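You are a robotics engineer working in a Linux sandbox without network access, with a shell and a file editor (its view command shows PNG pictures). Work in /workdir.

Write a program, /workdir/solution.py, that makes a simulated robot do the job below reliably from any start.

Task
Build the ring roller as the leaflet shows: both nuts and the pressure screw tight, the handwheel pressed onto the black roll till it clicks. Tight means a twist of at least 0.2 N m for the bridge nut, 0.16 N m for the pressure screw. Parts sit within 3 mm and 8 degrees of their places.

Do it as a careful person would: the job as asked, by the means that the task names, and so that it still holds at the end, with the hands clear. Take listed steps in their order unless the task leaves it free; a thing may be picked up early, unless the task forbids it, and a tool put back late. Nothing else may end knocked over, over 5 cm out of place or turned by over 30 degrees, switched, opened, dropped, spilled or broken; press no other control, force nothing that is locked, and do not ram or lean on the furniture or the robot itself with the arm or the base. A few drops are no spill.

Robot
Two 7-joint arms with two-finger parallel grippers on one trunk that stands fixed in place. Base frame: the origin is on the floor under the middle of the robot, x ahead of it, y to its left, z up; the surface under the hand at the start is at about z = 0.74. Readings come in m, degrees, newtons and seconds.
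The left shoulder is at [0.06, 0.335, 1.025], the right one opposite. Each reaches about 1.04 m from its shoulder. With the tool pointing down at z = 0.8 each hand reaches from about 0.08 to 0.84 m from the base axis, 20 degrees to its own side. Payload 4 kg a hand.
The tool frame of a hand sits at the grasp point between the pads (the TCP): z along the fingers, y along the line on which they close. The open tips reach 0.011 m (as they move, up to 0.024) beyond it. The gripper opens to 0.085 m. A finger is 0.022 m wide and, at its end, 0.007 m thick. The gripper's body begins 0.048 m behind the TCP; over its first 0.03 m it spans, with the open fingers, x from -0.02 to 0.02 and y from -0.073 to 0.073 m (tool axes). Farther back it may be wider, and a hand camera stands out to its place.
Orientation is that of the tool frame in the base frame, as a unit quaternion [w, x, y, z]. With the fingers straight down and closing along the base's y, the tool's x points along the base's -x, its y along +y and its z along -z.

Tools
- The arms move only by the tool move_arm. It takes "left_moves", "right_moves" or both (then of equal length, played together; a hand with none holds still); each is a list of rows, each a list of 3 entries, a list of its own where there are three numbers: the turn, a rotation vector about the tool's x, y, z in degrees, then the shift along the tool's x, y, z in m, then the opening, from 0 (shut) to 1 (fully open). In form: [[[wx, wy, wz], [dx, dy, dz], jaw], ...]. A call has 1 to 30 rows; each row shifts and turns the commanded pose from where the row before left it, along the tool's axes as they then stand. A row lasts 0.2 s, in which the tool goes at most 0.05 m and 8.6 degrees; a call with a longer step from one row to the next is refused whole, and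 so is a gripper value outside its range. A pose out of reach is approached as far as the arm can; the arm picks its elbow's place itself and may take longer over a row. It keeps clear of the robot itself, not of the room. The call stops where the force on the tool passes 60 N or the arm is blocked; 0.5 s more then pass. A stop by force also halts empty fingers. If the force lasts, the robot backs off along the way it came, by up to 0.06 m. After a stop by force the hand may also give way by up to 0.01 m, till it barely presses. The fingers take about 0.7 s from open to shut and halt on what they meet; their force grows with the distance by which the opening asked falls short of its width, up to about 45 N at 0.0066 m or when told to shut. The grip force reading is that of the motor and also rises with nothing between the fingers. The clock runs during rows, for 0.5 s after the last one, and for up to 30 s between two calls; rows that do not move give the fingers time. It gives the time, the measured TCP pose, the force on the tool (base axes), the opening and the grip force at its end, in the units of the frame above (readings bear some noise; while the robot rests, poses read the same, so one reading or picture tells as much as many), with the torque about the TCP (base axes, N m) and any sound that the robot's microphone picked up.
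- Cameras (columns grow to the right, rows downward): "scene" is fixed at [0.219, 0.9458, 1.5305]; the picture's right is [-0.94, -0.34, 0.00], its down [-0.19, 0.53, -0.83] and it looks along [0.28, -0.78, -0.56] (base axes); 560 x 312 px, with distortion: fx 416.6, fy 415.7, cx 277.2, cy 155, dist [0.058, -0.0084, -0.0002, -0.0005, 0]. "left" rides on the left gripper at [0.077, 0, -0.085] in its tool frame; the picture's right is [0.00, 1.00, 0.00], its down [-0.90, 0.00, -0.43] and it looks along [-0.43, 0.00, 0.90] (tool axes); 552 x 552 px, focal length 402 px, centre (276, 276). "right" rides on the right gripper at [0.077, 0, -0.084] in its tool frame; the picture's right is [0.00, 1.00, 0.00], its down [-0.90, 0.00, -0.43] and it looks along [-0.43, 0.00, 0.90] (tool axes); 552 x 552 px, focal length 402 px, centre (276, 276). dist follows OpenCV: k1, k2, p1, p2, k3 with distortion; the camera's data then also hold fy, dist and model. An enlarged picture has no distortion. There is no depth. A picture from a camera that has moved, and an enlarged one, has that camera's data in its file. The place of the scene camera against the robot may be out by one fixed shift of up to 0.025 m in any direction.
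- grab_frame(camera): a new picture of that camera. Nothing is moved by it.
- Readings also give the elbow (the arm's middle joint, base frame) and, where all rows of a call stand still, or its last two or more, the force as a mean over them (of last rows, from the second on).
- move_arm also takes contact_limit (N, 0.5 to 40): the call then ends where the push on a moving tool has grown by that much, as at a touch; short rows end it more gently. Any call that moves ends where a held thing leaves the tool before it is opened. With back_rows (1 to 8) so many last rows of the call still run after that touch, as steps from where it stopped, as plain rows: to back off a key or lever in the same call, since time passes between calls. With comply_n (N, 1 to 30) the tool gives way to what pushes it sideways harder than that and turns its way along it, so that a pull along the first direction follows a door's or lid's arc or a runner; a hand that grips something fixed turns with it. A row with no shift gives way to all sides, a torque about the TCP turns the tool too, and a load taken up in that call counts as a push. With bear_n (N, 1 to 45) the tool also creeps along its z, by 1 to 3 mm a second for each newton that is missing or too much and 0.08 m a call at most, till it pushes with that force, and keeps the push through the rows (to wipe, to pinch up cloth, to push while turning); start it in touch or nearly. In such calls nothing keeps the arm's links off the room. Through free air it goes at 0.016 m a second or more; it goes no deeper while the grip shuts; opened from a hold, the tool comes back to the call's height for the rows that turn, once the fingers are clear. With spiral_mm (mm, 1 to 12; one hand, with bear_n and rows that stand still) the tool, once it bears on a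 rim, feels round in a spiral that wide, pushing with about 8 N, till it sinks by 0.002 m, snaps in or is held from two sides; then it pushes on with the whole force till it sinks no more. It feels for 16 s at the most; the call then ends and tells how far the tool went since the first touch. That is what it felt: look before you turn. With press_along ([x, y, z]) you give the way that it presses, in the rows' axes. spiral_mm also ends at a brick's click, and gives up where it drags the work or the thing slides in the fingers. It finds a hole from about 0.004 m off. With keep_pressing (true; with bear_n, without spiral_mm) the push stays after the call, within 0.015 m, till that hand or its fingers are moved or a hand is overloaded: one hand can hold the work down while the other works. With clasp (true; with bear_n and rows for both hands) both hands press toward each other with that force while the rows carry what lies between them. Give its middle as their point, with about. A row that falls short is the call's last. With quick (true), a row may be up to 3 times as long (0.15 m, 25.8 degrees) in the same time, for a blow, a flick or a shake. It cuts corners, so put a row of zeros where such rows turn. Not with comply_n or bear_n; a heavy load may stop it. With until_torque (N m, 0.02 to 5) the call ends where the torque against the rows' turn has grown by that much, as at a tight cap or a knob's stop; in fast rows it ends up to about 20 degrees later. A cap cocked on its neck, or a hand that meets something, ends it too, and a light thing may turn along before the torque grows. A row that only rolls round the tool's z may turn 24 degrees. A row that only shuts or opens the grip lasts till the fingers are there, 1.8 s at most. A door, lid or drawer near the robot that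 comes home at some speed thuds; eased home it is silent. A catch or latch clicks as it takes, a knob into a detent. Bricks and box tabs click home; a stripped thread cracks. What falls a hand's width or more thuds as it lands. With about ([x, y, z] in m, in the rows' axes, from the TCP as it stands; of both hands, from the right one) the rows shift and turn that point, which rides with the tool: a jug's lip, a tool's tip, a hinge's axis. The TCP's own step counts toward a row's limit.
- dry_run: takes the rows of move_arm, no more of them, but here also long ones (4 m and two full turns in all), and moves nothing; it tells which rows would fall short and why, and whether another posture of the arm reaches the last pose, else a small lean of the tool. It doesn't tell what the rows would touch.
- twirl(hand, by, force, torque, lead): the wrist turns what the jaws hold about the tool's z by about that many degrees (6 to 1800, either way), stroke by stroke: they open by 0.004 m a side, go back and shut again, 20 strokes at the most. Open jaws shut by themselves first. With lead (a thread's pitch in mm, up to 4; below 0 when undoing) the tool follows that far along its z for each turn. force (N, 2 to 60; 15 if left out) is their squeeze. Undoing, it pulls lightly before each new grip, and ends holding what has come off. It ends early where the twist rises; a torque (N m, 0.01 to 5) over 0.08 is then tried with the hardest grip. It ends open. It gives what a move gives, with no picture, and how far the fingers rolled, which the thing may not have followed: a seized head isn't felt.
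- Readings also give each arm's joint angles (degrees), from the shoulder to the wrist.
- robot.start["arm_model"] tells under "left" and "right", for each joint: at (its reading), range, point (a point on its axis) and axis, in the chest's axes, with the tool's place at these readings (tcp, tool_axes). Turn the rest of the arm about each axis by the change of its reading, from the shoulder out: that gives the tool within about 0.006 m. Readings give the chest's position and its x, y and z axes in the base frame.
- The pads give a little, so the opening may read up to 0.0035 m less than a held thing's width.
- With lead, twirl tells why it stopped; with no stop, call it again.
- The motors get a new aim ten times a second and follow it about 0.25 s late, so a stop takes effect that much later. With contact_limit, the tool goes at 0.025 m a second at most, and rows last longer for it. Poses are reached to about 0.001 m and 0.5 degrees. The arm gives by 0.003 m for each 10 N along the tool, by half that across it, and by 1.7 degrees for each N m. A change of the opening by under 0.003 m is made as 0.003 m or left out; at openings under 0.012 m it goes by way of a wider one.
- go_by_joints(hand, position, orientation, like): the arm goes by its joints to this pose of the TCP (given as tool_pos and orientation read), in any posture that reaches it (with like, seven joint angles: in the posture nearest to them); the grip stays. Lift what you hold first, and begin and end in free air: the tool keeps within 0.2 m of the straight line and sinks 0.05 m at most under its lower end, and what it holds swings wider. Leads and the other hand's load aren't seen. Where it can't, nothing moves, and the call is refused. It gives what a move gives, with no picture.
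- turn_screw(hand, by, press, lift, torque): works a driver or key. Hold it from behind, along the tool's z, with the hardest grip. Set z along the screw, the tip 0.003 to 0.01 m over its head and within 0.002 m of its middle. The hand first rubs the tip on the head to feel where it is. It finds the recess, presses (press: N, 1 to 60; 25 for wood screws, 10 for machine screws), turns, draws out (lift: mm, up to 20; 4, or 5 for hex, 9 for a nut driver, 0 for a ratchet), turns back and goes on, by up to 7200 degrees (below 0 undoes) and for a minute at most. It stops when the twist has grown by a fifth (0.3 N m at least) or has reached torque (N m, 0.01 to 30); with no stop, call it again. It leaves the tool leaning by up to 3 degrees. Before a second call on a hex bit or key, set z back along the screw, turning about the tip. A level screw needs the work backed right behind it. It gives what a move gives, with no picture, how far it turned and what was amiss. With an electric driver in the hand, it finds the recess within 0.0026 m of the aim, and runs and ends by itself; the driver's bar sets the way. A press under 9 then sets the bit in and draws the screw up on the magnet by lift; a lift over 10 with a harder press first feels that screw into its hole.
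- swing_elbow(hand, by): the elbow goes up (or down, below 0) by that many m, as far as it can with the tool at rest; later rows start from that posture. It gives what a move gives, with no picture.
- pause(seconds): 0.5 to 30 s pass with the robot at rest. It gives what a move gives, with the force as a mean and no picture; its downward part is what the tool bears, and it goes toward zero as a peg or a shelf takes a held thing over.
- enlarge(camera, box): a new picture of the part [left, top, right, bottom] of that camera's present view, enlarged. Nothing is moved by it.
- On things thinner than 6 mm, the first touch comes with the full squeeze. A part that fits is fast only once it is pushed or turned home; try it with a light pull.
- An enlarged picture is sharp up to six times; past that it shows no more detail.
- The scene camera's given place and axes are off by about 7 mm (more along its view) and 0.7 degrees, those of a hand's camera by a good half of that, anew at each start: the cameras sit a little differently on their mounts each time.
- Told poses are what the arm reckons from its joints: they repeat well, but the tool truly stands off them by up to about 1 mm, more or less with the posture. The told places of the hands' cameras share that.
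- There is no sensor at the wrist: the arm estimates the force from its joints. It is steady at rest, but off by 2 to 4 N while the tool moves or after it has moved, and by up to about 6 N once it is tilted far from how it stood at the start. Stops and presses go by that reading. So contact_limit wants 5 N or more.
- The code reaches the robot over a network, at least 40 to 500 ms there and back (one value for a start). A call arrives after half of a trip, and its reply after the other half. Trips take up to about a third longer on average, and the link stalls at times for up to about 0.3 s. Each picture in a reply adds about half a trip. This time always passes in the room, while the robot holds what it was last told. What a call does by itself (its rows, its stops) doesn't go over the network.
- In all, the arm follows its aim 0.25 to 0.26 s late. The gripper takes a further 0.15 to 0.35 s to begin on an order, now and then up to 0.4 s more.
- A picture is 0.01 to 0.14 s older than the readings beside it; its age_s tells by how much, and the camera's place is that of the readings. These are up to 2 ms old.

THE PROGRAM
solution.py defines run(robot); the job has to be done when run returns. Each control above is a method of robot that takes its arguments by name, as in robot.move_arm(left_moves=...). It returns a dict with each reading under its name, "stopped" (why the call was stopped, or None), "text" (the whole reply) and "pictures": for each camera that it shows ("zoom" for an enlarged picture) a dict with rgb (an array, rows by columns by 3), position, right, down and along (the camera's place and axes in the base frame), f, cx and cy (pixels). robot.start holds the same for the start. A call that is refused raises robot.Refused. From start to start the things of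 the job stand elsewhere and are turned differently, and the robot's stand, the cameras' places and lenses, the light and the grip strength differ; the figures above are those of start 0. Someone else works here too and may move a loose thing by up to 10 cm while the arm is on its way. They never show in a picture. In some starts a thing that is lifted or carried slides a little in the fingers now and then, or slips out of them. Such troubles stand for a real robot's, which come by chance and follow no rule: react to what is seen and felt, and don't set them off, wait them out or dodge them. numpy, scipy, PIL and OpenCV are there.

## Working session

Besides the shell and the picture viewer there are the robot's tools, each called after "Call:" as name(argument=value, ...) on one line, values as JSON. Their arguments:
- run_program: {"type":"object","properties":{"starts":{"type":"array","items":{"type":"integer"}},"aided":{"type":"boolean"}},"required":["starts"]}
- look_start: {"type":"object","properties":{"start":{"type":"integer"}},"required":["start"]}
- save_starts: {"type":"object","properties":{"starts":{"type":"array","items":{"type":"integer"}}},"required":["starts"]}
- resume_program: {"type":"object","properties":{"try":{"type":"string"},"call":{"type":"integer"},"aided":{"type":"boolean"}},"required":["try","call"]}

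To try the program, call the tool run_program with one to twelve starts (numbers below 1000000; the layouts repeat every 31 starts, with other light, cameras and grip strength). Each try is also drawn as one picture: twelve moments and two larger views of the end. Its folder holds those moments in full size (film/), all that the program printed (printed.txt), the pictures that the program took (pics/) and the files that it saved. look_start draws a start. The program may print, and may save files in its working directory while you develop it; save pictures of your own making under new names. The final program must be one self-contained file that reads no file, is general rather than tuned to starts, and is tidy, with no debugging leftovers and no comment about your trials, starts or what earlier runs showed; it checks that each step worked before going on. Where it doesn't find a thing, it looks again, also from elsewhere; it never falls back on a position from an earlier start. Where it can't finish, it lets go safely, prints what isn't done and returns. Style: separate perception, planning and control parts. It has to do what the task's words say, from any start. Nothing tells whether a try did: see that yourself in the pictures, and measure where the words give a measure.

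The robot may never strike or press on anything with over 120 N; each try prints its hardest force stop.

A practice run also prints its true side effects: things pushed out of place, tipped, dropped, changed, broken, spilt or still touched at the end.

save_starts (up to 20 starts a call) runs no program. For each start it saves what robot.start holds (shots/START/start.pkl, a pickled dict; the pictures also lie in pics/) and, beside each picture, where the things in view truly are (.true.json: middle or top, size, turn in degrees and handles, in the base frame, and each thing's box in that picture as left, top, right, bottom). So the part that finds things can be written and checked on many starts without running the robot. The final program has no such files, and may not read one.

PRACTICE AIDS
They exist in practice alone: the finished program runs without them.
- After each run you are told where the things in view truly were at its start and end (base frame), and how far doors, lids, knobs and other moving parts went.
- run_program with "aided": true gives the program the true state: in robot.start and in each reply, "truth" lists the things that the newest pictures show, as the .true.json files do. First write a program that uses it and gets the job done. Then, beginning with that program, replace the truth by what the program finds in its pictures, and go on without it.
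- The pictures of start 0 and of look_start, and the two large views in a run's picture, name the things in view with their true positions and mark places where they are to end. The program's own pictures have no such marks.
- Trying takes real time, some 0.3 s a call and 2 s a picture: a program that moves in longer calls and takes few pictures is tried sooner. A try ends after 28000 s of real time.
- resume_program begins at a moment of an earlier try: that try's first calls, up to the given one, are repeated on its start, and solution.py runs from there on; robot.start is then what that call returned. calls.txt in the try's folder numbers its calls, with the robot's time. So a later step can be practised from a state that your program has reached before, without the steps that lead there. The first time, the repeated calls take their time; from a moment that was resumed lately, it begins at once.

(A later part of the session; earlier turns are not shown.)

```bash
cd /workdir && ls dev dev/src && wc -l dev/src/*.py
```

```text
dev:
base0.py
build.sh
cal0_left.pkl
cal0_right.pkl
e1.py
e2.py
e3.py
e4.py
e5.py
e6.py
e7.py
ed.py
f0.txt
f1.txt
fake.py
fitshape.py
fk.sh
greys.pkl
lay.py
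lay2.py
lg.sh
lib.py
lib0.py
m.png
m1.png
m2.png
main_res.py
main_survey.py
main_x.py
mont.py
off.py
offs.py
recs.pkl
rep.sh
rng.sh
shapes0.py
src
src_016
src_017
t1.py
t10.py
t11.py
t12.py
t13.py
t14.py
t15.py
t16.py
t17.py
t18.py
t19.py
t2.py
t20.py
t21.py
t22.py
t23.py
t3.py
t4.py
t5.py
t6.py
t7.py
t8.py
t9.py
tail.py
views.py

dev/src:
00_head.py
10_models.py
20_see.py
25_find.py
30_plan.py
40_hand.py
50_job.py
   222 dev/src/00_head.py
   263 dev/src/10_models.py
   175 dev/src/20_see.py
   349 dev/src/25_find.py
   538 dev/src/30_plan.py
   341 dev/src/40_hand.py
   264 dev/src/50_job.py
  2152 total
```

```bash
cd /workdir && cat dev/src/00_head.py dev/src/10_models.py
```

```text
"""Builds the ring roller: bearing blocks, rolls, yoke, bridge, nuts, screw and handwheel.

The file has five parts: geometry, models, perception, planning and control (with the job's
sequence at its end). Lengths are in metres and poses are 4 x 4 matrices in the base frame;
only the drawings of the parts are given in millimetres.
"""
import dataclasses
import functools
import itertools

import cv2
import numpy as np
from scipy.ndimage import maximum_filter1d
from scipy.optimize import least_squares
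from scipy.spatial import ConvexHull
from scipy.spatial.distance import cdist
from scipy.spatial.transform import Rotation

# ======================================================================================
# Geometry
# ======================================================================================

MM = 0.001
X, Y, Z = np.eye(3)


def unit(v):
    v = np.asarray(v, float)
    return v / np.maximum(np.linalg.norm(v, axis=-1, keepdims=True), 1e-12)


def pose_of(rotation=np.eye(3), position=(0, 0, 0)):
    pose = np.eye(4)
    pose[:3, :3], pose[:3, 3] = rotation, position
    return pose


def shift(x=0.0, y=0.0, z=0.0):
    return pose_of(position=(x, y, z))


def rotation_of(vector):
    return cv2.Rodrigues(np.array(vector, float))[0]


def vector_of(rotation):
    return Rotation.from_matrix(rotation[:3, :3]).as_rotvec()


def turn(axis, degrees):
    return pose_of(rotation_of(unit(axis) * np.radians(degrees)))


def small_motion(six):
    """The pose for a rotation vector followed by a shift."""
    return pose_of(rotation_of(six[:3]), six[3:6])


def inverse(pose):
    return pose_of(pose[:3, :3].T, -pose[:3, :3].T @ pose[:3, 3])


def apply(pose, points):
    return np.asarray(points) @ pose[:3, :3].T + pose[:3, 3]


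def moved(pose, by):
    """The pose shifted by a vector in base axes."""
    return pose_of(pose[:3, :3], pose[:3, 3] + by)


def distance(a, b):
    return float(np.linalg.norm(a[:3, 3] - b[:3, 3]))


def angle_between(u, v):
    return float(np.degrees(np.arccos(np.clip(unit(u) @ unit(v), -1, 1))))


def angle_apart(a, b):
    return float(np.degrees(np.arccos(np.clip((np.sum(a[:3, :3] * b[:3, :3]) - 1) / 2, -1, 1))))


def swing(u, v):
    """The least rotation that takes direction u to direction v."""
    axis = np.cross(unit(u), unit(v))
    if np.linalg.norm(axis) < 1e-9:
        axis = np.cross(u, X if abs(unit(u)[0]) < 0.9 else Y)
    return turn(axis, angle_between(u, v))


def righted(pose, up, pivot):
    """The pose turned about a pivot so that a direction comes to point straight up."""
    return shift(*pivot) @ swing(up, Z) @ shift(*-pivot) @ pose


def blend(a, b, share):
    rotation = a[:3, :3] @ rotation_of(share * vector_of(inverse(a) @ b))
    return pose_of(rotation, a[:3, 3] + share * (b[:3, 3] - a[:3, 3]))


class Solid:
    """A union of convex pieces, each given by its corners."""

    def __init__(self, pieces):
        self.pieces = [np.asarray(piece, float) for piece in pieces]
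        self.faces = [self._faces(piece) for piece in self.pieces]
        self.planes = np.vstack(self.faces)
        self.first = np.cumsum([0] + [len(faces) for faces in self.faces[:-1]])
        self.cuts = np.cumsum([len(piece) for piece in self.pieces[:-1]], dtype=int)
        corners = np.vstack(self.pieces)
        self.corners = corners[ConvexHull(corners).vertices]
        self.middle = (corners.min(0) + corners.max(0)) / 2
        self.radius = float(np.linalg.norm(corners - self.middle, axis=1).max())

    @staticmethod
    def _faces(piece):
        planes = ConvexHull(piece).equations
        _, keep = np.unique(np.round(planes, 5) + 0.0, axis=0, return_index=True)
        return planes[keep]

    def gap(self, points):
        """A lower bound of each point's distance from the solid; negative inside."""
        heights = self.planes[:, :3] @ points.T + self.planes[:, 3:]
        return np.maximum.reduceat(heights, self.first).min(0)

    def hides(self, points, eye, slack=0.12 * MM):
        """Which of the points the solid hides from the eye."""
        start = self.planes[:, :3] @ points.T + (self.planes[:, 3:] + slack)
        end = (self.planes[:, :3] @ eye + self.planes[:, 3] + slack)[:, None]
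        crossing = start / np.where(np.abs(start - end) < 1e-12, 1e-12, start - end)
        enter = np.where(start > 0, np.where(end > 0, 2.0, crossing), 0.0)
        leave = np.where((start <= 0) & (end > 0), crossing, 1.0)
        return (np.maximum.reduceat(enter, self.first)
                < np.minimum.reduceat(leave, self.first)).any(0)


def box(x, y, z):
    return np.array(list(itertools.product(x, y, z)), float)


def prism(outline_xz, y):
    return np.array([(x, side, z) for x, z in outline_xz for side in y], float)


def circle(radius, z, count, at=(0, 0)):
    angles = (np.arange(count) + 0.5) * 2 * np.pi / count
    return np.c_[at[0] + radius * np.cos(angles), at[1] + radius * np.sin(angles),
                 np.full(count, float(z))]


def mirrored(pieces, *axes):
    """The pieces together with their mirror images across each of the given axes."""
    for axis in axes:
        pieces = pieces + [piece * (1 - 2 * np.eye(3)[axis]) for piece in pieces]
    return pieces


class Shape(Solid):
    """A solid with the edges that a camera sees on it, drawn in millimetres.

    flats are convex pieces, drums are turned pieces ((x, y), [(radius, z), ...]) along z,
    and rims are further circles ((x, y), radius, z), such as the mouths of holes.
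    """

    def __init__(self, flats=(), drums=(), rims=(), spacing=1.5):
        turned = [np.vstack([circle(r, z, 20, at) for r, z in profile]) for at, profile in drums]
        super().__init__([piece * MM for piece in list(flats) + turned])
        self.spacing = spacing * MM
        rims = list(rims) + [(at, r, z) for at, profile in drums for r, z in profile]
        edges = [self._creases(k) for k in range(len(flats))]
        for at, radius, z in rims:
            points = circle(radius, z, max(12, int(2 * np.pi * radius / spacing)), at)
            edges.append(np.c_[points * MM, unit(np.cross(Z, points - (*at, z)))])
        edges = np.vstack(edges)
        _, keep = np.unique(np.round(edges[:, :3] / (0.1 * MM)) + 0.0, axis=0, return_index=True)
        self.edges = edges[keep]
        self.flanks = np.array([
            (*at, r0 + share * (r1 - r0), z0 + share * (z1 - z0))
            for at, profile in drums for (r0, z0), (r1, z1) in zip(profile, profile[1:])
            if abs(r1 - r0) < 0.01 for share in self._shares((z1 - z0) * MM)]).reshape(-1, 4) * MM

    def _shares(self, length):
        count = int(round(abs(length) / self.spacing))
        return (np.arange(count) + 0.5) / max(count, 1)

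    def _creases(self, index):
        """Points and directions along those edges of a piece that are edges of the whole."""
        piece, faces = self.pieces[index], self.faces[index]
        touches = np.abs(faces[:, :3] @ piece.T + faces[:, 3:]) < 1e-7
        found = [np.zeros((0, 6))]
        ring = circle(0.1 * MM, 0, 24)
        for i, j in itertools.combinations(range(len(faces)), 2):
            ends = piece[touches[i] & touches[j]]
            if len(ends) < 2 or faces[i, :3] @ faces[j, :3] > 0.92:
                continue
            along = unit(ends[-1] - ends[0])
            points = ends[0] + np.outer(self._shares(np.linalg.norm(ends[-1] - ends[0])),
                                        ends[-1] - ends[0])
            around = ring[:, :1] * faces[i, :3] + ring[:, 1:2] * np.cross(along, faces[i, :3])
            inside = self.gap((points[:, None] + around).reshape(-1, 3)) < 1e-7
            filled = inside.reshape(len(points), len(ring)).sum(1)
            points = points[(np.abs(filled - 12) > 2) & (filled < 23)]
            found.append(np.c_[points, np.tile(along, (len(points), 1))])
        return np.vstack(found)

    def outline(self, eye):
        """Points and directions of the edges and round flanks that are seen from the eye."""
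        edges = [self.edges]
        if len(self.flanks):
            towards = eye[:2] - self.flanks[:, :2]
            ratio = self.flanks[:, 2] / np.maximum(np.linalg.norm(towards, axis=1), 1e-9)
            flanks, towards = self.flanks[ratio < 0.9], towards[ratio < 0.9]
            for side in (-1, 1):
                angle = np.arctan2(towards[:, 1], towards[:, 0]) + side * np.arccos(ratio[ratio < 0.9])
                edges.append(np.c_[flanks[:, 0] + flanks[:, 2] * np.cos(angle),
                                   flanks[:, 1] + flanks[:, 2] * np.sin(angle),
                                   flanks[:, 3], np.tile(Z, (len(flanks), 1))])
        edges = np.vstack(edges)
        edges = edges[~self.hides(edges[:, :3], eye)]
        return edges[:, :3], edges[:, 3:]



# ======================================================================================
# Models: the kit, its bench and the gripper, drawn in millimetres
# ======================================================================================
# The frame's axes serve for the whole bench: x to the robot's right, y away from the robot,
# z up from the board.


def frame_shape():
    cheek = (24, 36)
    quarter = [box((0, 72.2), cheek, (10, 26)),
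               box((0, 12.4), cheek, (26, 52)),
               prism([(56.55, 26), (72.2, 26), (72.2, 52), (58.55, 52), (56.55, 49)], cheek),
               prism([(12.4, 26), (31.75, 26), (31.75, 49), (27, 56), (12.4, 56)], cheek),
               prism([(12.4, 56), (27, 56), (27, 104), (14.4, 104), (12.4, 101)], cheek)]
    stud = [(4, 104), (4, 125), (3, 126)]
    return Shape([box((-95, 95), (-58, 58), (2, 10))] + mirrored(quarter, 0, 1),
                 [((20, -30), stud), ((-20, 30), stud)], spacing=2.5)


def block_shape():
    faces = (-9.5, 9.5)
    bed = [(6.35 * np.sin(a), 16 - 6.35 * np.cos(a)) for a in np.radians(np.arange(0, 91, 18))]
    half = [prism([(x0, 0), (x1, 0), (x1, z1), (x0, z0)], faces)
            for (x0, z0), (x1, z1) in zip(bed, bed[1:])]
    half.append(prism([(6.35, 0), (12, 0), (12, 20), (8.35, 20), (6.35, 17.45)], faces))
    return Shape(mirrored(half, 0) + mirrored([box((12, 15), (6.58, 9.5), (0, 20))], 0, 1),
                 spacing=1.2)


def roll_shape(*end):
    body = [[(17.5, -20), (19, -18.5), (19, -4)], [(17, -4), (17, 4)],
            [(19, 4), (19, 18.5), (17.5, 20)], [(5.3, -42), (6, -41.3), (6, -20)]]
    return Shape(drums=[((0, 0), profile) for profile in body + list(end)], spacing=2)


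def yoke_shape():
    leg = box((-12, 12), (23.6, 39.6), (2, 18))
    trim = [box((12, 15), (36.6, 39.6), (4, 28)), box((6.5, 12), (23.6, 39.6), (0, 2))]
    return Shape([box((-12, 12), (-39.6, 39.6), (18, 28))] + mirrored([leg], 1)
                 + mirrored(trim, 0, 1), spacing=2)


def plate_shape():
    corner = np.radians(np.arange(0, 91, 22.5))
    slab = np.array([(25 + 4 * np.cos(a), 37 + 4 * np.sin(a), z) for a in corner for z in (0, 8)])
    holes = [(at, 4.45, z) for at in ((20, -30), (-20, 30)) for z in (0, 8)]
    return Shape([np.vstack(mirrored([slab], 0, 1))], [((0, 0), [(9.45, 8), (9.45, 15.1)])],
                 holes + [((0, 0), 6.3, 16)], spacing=2)


def turned_shape(profiles, rims=(), spacing=1.5):
    return Shape(drums=[((0, 0), profile) for profile in profiles],
                 rims=[((0, 0), radius, z) for radius, z in rims], spacing=spacing)


UPRIGHT, UPSIDE_DOWN = np.eye(4), turn(X, 180)
ON_SIDE, ON_END = turn(X, 90), turn(Y, 90)


@dataclasses.dataclass(eq=False)
class Kind:
    """A kind of part.

    rests are the ways in which it can lie, berths those in which it may be put down. A turned
    part is the same all round its z, any other after half a turn. Each grip is (closing axis,
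    width, patches), the patches being the rectangles on which the pads bear: (range across,
    range along z). A grey part has a steel shaft, and a body that is either steel or black.
    """
    name: str
    shape: Shape
    colour: str
    count: int
    rests: tuple
    berths: tuple = (UPRIGHT,)
    turned: bool = False
    grips: tuple = ()
    black: bool = False

    def body(self):
        """The wide pieces of a turned part."""
        return Solid([piece for piece in self.shape.pieces if piece[:, 0].max() > 12 * MM])


FRAME = Kind("frame", frame_shape(), "green", 1, (UPRIGHT,))
BLOCK = Kind("bearing block", block_shape(), "yellow", 6, (UPRIGHT, ON_SIDE, ON_END, UPSIDE_DOWN),
             berths=(UPRIGHT, ON_SIDE, ON_END),
             grips=((Y, 19, [((-15, 15), (0, 10)), ((-15, -7), (10, 20)), ((7, 15), (10, 20))]),
                    (X, 30, [((-9.5, -6.5), (0, 20)), ((6.5, 9.5), (0, 20))])))
ROLL_GRIPS = ((Y, 38, [((0, 0), (-18, -4)), ((0, 0), (4, 18))]),)
IDLER = Kind("idler roll", roll_shape([(6, 20), (6, 41.3), (5.3, 42)]), "grey", 2, (ON_END,),
             turned=True, grips=ROLL_GRIPS)
DRIVE = Kind("drive roll", roll_shape([(6, 20), (6, 44)], [(5, 44), (5, 58), (3.3, 60)]), "grey",
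             1, (ON_END,), turned=True, grips=ROLL_GRIPS, black=True)
YOKE = Kind("yoke", yoke_shape(), "yellow", 1, (UPRIGHT, ON_END, UPSIDE_DOWN), (UPRIGHT, ON_END),
            grips=((X, 24, [((-24, 24), (18, 28))]), (Y, 79.2, [((-12, 12), (4, 28))])))
PLATE = Kind("bridge plate", plate_shape(), "red", 1, (UPRIGHT, ON_SIDE, UPSIDE_DOWN),
             (UPRIGHT, ON_SIDE), grips=((X, 58, [((-36, 36), (0, 8))]),))
NUT = Kind("bridge nut",
           turned_shape([[(7.9, 0), (7.9, 11.2)], [(13.35, 11.2), (13.35, 21.5), (12.9, 22)]],
                        [(4.75, 0), (4.75, 22)], spacing=1.2),
           "yellow", 2, (UPRIGHT, ON_END, UPSIDE_DOWN), (UPRIGHT, ON_END), turned=True,
           grips=((Y, 27, [((0, 0), (11, 22))]),))
SCREW = Kind("pressure screw",
             turned_shape([[(4, 0), (4.8, 1), (4.8, 18.5)], [(8, 18.5), (8, 22.5)],
                           [(5, 22.5), (5, 45)], [(16.6, 45), (16.6, 57)]]),
             "grey", 1, (turn(Y, 75), ON_END, UPRIGHT, UPSIDE_DOWN), (turn(Y, 75),), turned=True,
             grips=((Y, 34, [((0, 0), (45, 57))]),), black=True)
WHEEL = Kind("handwheel", turned_shape([[(29, 0), (29, 12)], [(11, 12), (11, 30)]], [(5.4, 30)], 2),
             "red", 1, (ON_END, UPRIGHT), turned=True, grips=((Y, 58, [((0, 0), (0, 12))]),))
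COLOURS = ("yellow", "red", "grey")
LOOSE_KINDS = (BLOCK, NUT, YOKE, PLATE, WHEEL, IDLER, DRIVE, SCREW)


@dataclasses.dataclass(eq=False)
class Seat:
    """A place that takes a part, in the axes of the part that it belongs to.

    The part goes in along the way, and first meets the seat when it is still depth short.
    A part with a twist is screwed home, at least that tight (N m); a pressed one clicks home.
    """
    name: str
    kind: Kind
    place: np.ndarray
    depth: float
    host: Kind = FRAME
    way: tuple = (0, 0, -1)
    twist: float = 0.0
    pressed: bool = False

    @property
    def fastens(self):
        """Whether the part has to be screwed or pressed home."""
        return bool(self.twist) or self.pressed


def at(x, y, z):
    return shift(x * MM, y * MM, z * MM)


TO_FRONT, TO_BACK = turn(Z, -90) @ ON_END, turn(Z, 90) @ ON_END
ROWS, SIDES = (("back", 30), ("front", -30)), (("left", -44.15), ("right", 44.15))
LEAFLET_STEPS = (
    [Seat(f"{row} {side} block", BLOCK, at(x, y, 26), 27 * MM)
     for row, y in ROWS for side, x in SIDES]
    + [Seat(f"{side} idler", IDLER, at(x, 0, 41.65) @ TO_FRONT, 23 * MM) for side, x in SIDES]
    + [Seat(f"{row} middle block", BLOCK, at(0, y, 52), 52 * MM) for row, y in ROWS]
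    + [Seat("drive roll", DRIVE, at(0, 0, 67.65) @ TO_FRONT, 42 * MM),
       Seat("yoke", YOKE, at(0, 0, 72), 32 * MM),
       Seat("bridge plate", PLATE, at(0, 0, 104), 22 * MM)]
    + [Seat(f"{row} nut", NUT, at(-y / 1.5, y, 112), 14 * MM, twist=0.2) for row, y in ROWS]
    + [Seat("pressure screw", SCREW, at(0, 0, -2.5), 18.5 * MM, host=PLATE, twist=0.16),
       Seat("handwheel", WHEEL, at(0, -73.6, 67.65) @ TO_BACK, 16.4 * MM, way=(0, 1, 0),
            pressed=True)])
THREAD_PITCH = 1.25 * MM

TABLE_HEIGHT, TABLE_LEVEL = 0.74, -10 * MM
BOARD_SPAN = np.array([(-430, -186), (430, 131)]) * MM
WORK_SPAN = np.array([(-560, -243), (560, 330)]) * MM
WALLS = np.array([620, 580]) * MM
CRADLES = (195, 275, 355)
BOARD = Solid([box(*BOARD_SPAN.T, (TABLE_LEVEL, -MM))])
FITTINGS = Solid([piece * MM for piece in
                  mirrored([box((75, 103), (40, 64), (0, 6))], 0, 1)
                  + [prism([(x, 0), (x + 16 * side, 0), (x + 16 * side, 26), (x + 10 * side, 26),
                            (x, 15)], (y - 5, y + 5))
                     for x in CRADLES for y in (26, 90) for side in (-1, 1)]
                  + [box((339, 401), (-113, -85), (0, 12))]])
STAND = Solid([box((172, 218), (-118, -72), (0, 26)) * MM])
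CLOTH_CORNER = Solid([box((-800, -520), (0, 340), (-10, 90)) * MM])
CARD = Shape([apply(turn(X, -30), box((-212.5, 212.5), (0, 3), (2, 305)))], spacing=6)
LEAFLET = Solid([np.vstack([CARD.corners, box((-0.213, 0.213), (0, 0.16), (0, 0.003))])])

PAD_LENGTH, PAD_HALF_WIDTH, FULL_OPENING = 37.5 * MM, 11 * MM, 85 * MM
PALM = Solid([np.vstack([box((-13, 13), (-20, 20), [-48]), box((-13, 13), (-43, 43), (-85, -101))]) * MM])
HAND_BODY = Solid([piece * MM for piece in [
    np.vstack([circle(39, -101, 12), circle(39, -170, 12), circle(47, -310, 12)]),
    box((38, 99), (-14, 14), (-120, -81.5)), box((30, 80), (-45, 45), (-169, -136)),
    box((-53, -30), (-18, 18), (-118, -82))]])
CAMERA_IN_TOOL = at(77, 0, -85) @ turn(Y, -25.5) @ turn(Z, 90)


def tip_reach(width):
    """How far the fingertips reach beyond the tool centre at an opening."""
    return (np.sqrt(57.5 ** 2 - (width / MM / 2 - 5.7) ** 2) - 33) * MM


@functools.cache
def fingers(millimetres):
    """Both fingers with their links, in the tool's axes, at an opening."""
    half, tip, shut = millimetres / 2, tip_reach(millimetres * MM) / MM, 1 - millimetres / 85

    def link(half_width, *joints):
        return np.array([(x, y + dy, z + dz) for y, z, radius in joints
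                         for dy, dz, _ in circle(radius, 0, 8) for x in (-half_width, half_width)])

    knuckle = (half + 7.5, tip - 44.5, 6.3)
    pad = [(0, 0), (7.5, 0), (12.5, 5), (14, 40), (0, 40)]
    return Solid([piece * MM for piece in mirrored([
        np.array([(x, half + y, tip - z) for y, z in pad for x in (-11, 11)]),
        link(14, knuckle, (half + 25.5, tip - 51, 7), (62 - 7 * shut ** 2, 24 * shut - 87, 10)),
        link(19.5, (13.2, -77.5, 6.3), (0.7 * half + 9.2, 0.7 * tip - 54.4, 6.3)),
        link(14, (13.2, -77.5, 6.3), knuckle)], 1)])


@dataclasses.dataclass(eq=False)
class Part:
    """A part that was found. A caught one is on its thread or shaft, but not yet home."""
    kind: Kind
    pose: np.ndarray
    seat: Seat = None
    caught: bool = False


class Bench:
    """What is known of the bench: the frame, the leaflet and the parts that were found."""

    def __init__(self, origin):
        self.origin = origin
        self.leaflet = origin @ shift(0, 0.1, TABLE_LEVEL)
        self.parts = []

    def host(self, seat):
        """The pose of the thing that the seat belongs to."""
        if seat.host is FRAME:
            return self.origin
        return next((part.pose for part in self.parts if part.kind is seat.host), None)

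    def bodies(self, without=()):
        """Everything that stands on the board and the table, as (solid, pose)."""
        return ([(solid, self.origin) for solid in (FRAME.shape, FITTINGS, STAND, CLOTH_CORNER)]
                + [(LEAFLET, self.leaflet)]
                + [(part.kind.shape, part.pose) for part in self.parts if part not in without])

    def coloured(self, colours, without=()):
        """The known things of those colours, as (solid, pose)."""
        return [(STAND, self.origin)] * ("grey" in colours) + [
            (part.kind.shape, part.pose) for part in self.parts
            if part.kind.colour in colours and part not in without]

    def missing(self):
        """The kinds of the parts that are yet to be found, once for each part."""
        return [kind for kind in LOOSE_KINDS
                for _ in range(kind.count - sum(part.kind is kind for part in self.parts))]

    def loose(self, kind):
        return [part for part in self.parts if part.kind is kind and not part.seat]

    def caught(self, seat):
        """The loose part that stands on a seat's thread or shaft, if there is one."""
        for part in self.loose(seat.kind):
            off = inverse(self.host(seat) @ seat.place) @ part.pose
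            part.caught = bool(seat.fastens and off[2, 2] > 0.9 and np.hypot(*off[:2, 3]) < 6 * MM
                               and abs(off[2, 3]) < seat.depth)
        return next((part for part in self.loose(seat.kind) if part.caught), None)

    def floor(self, point):
        """The spot of the board or the table under a point."""
        local = apply(inverse(self.origin), point)
        on_board = ((local[:2] > BOARD_SPAN[0]) & (local[:2] < BOARD_SPAN[1])).all()
        return apply(self.origin, (*local[:2], 0 if on_board else TABLE_LEVEL))
```

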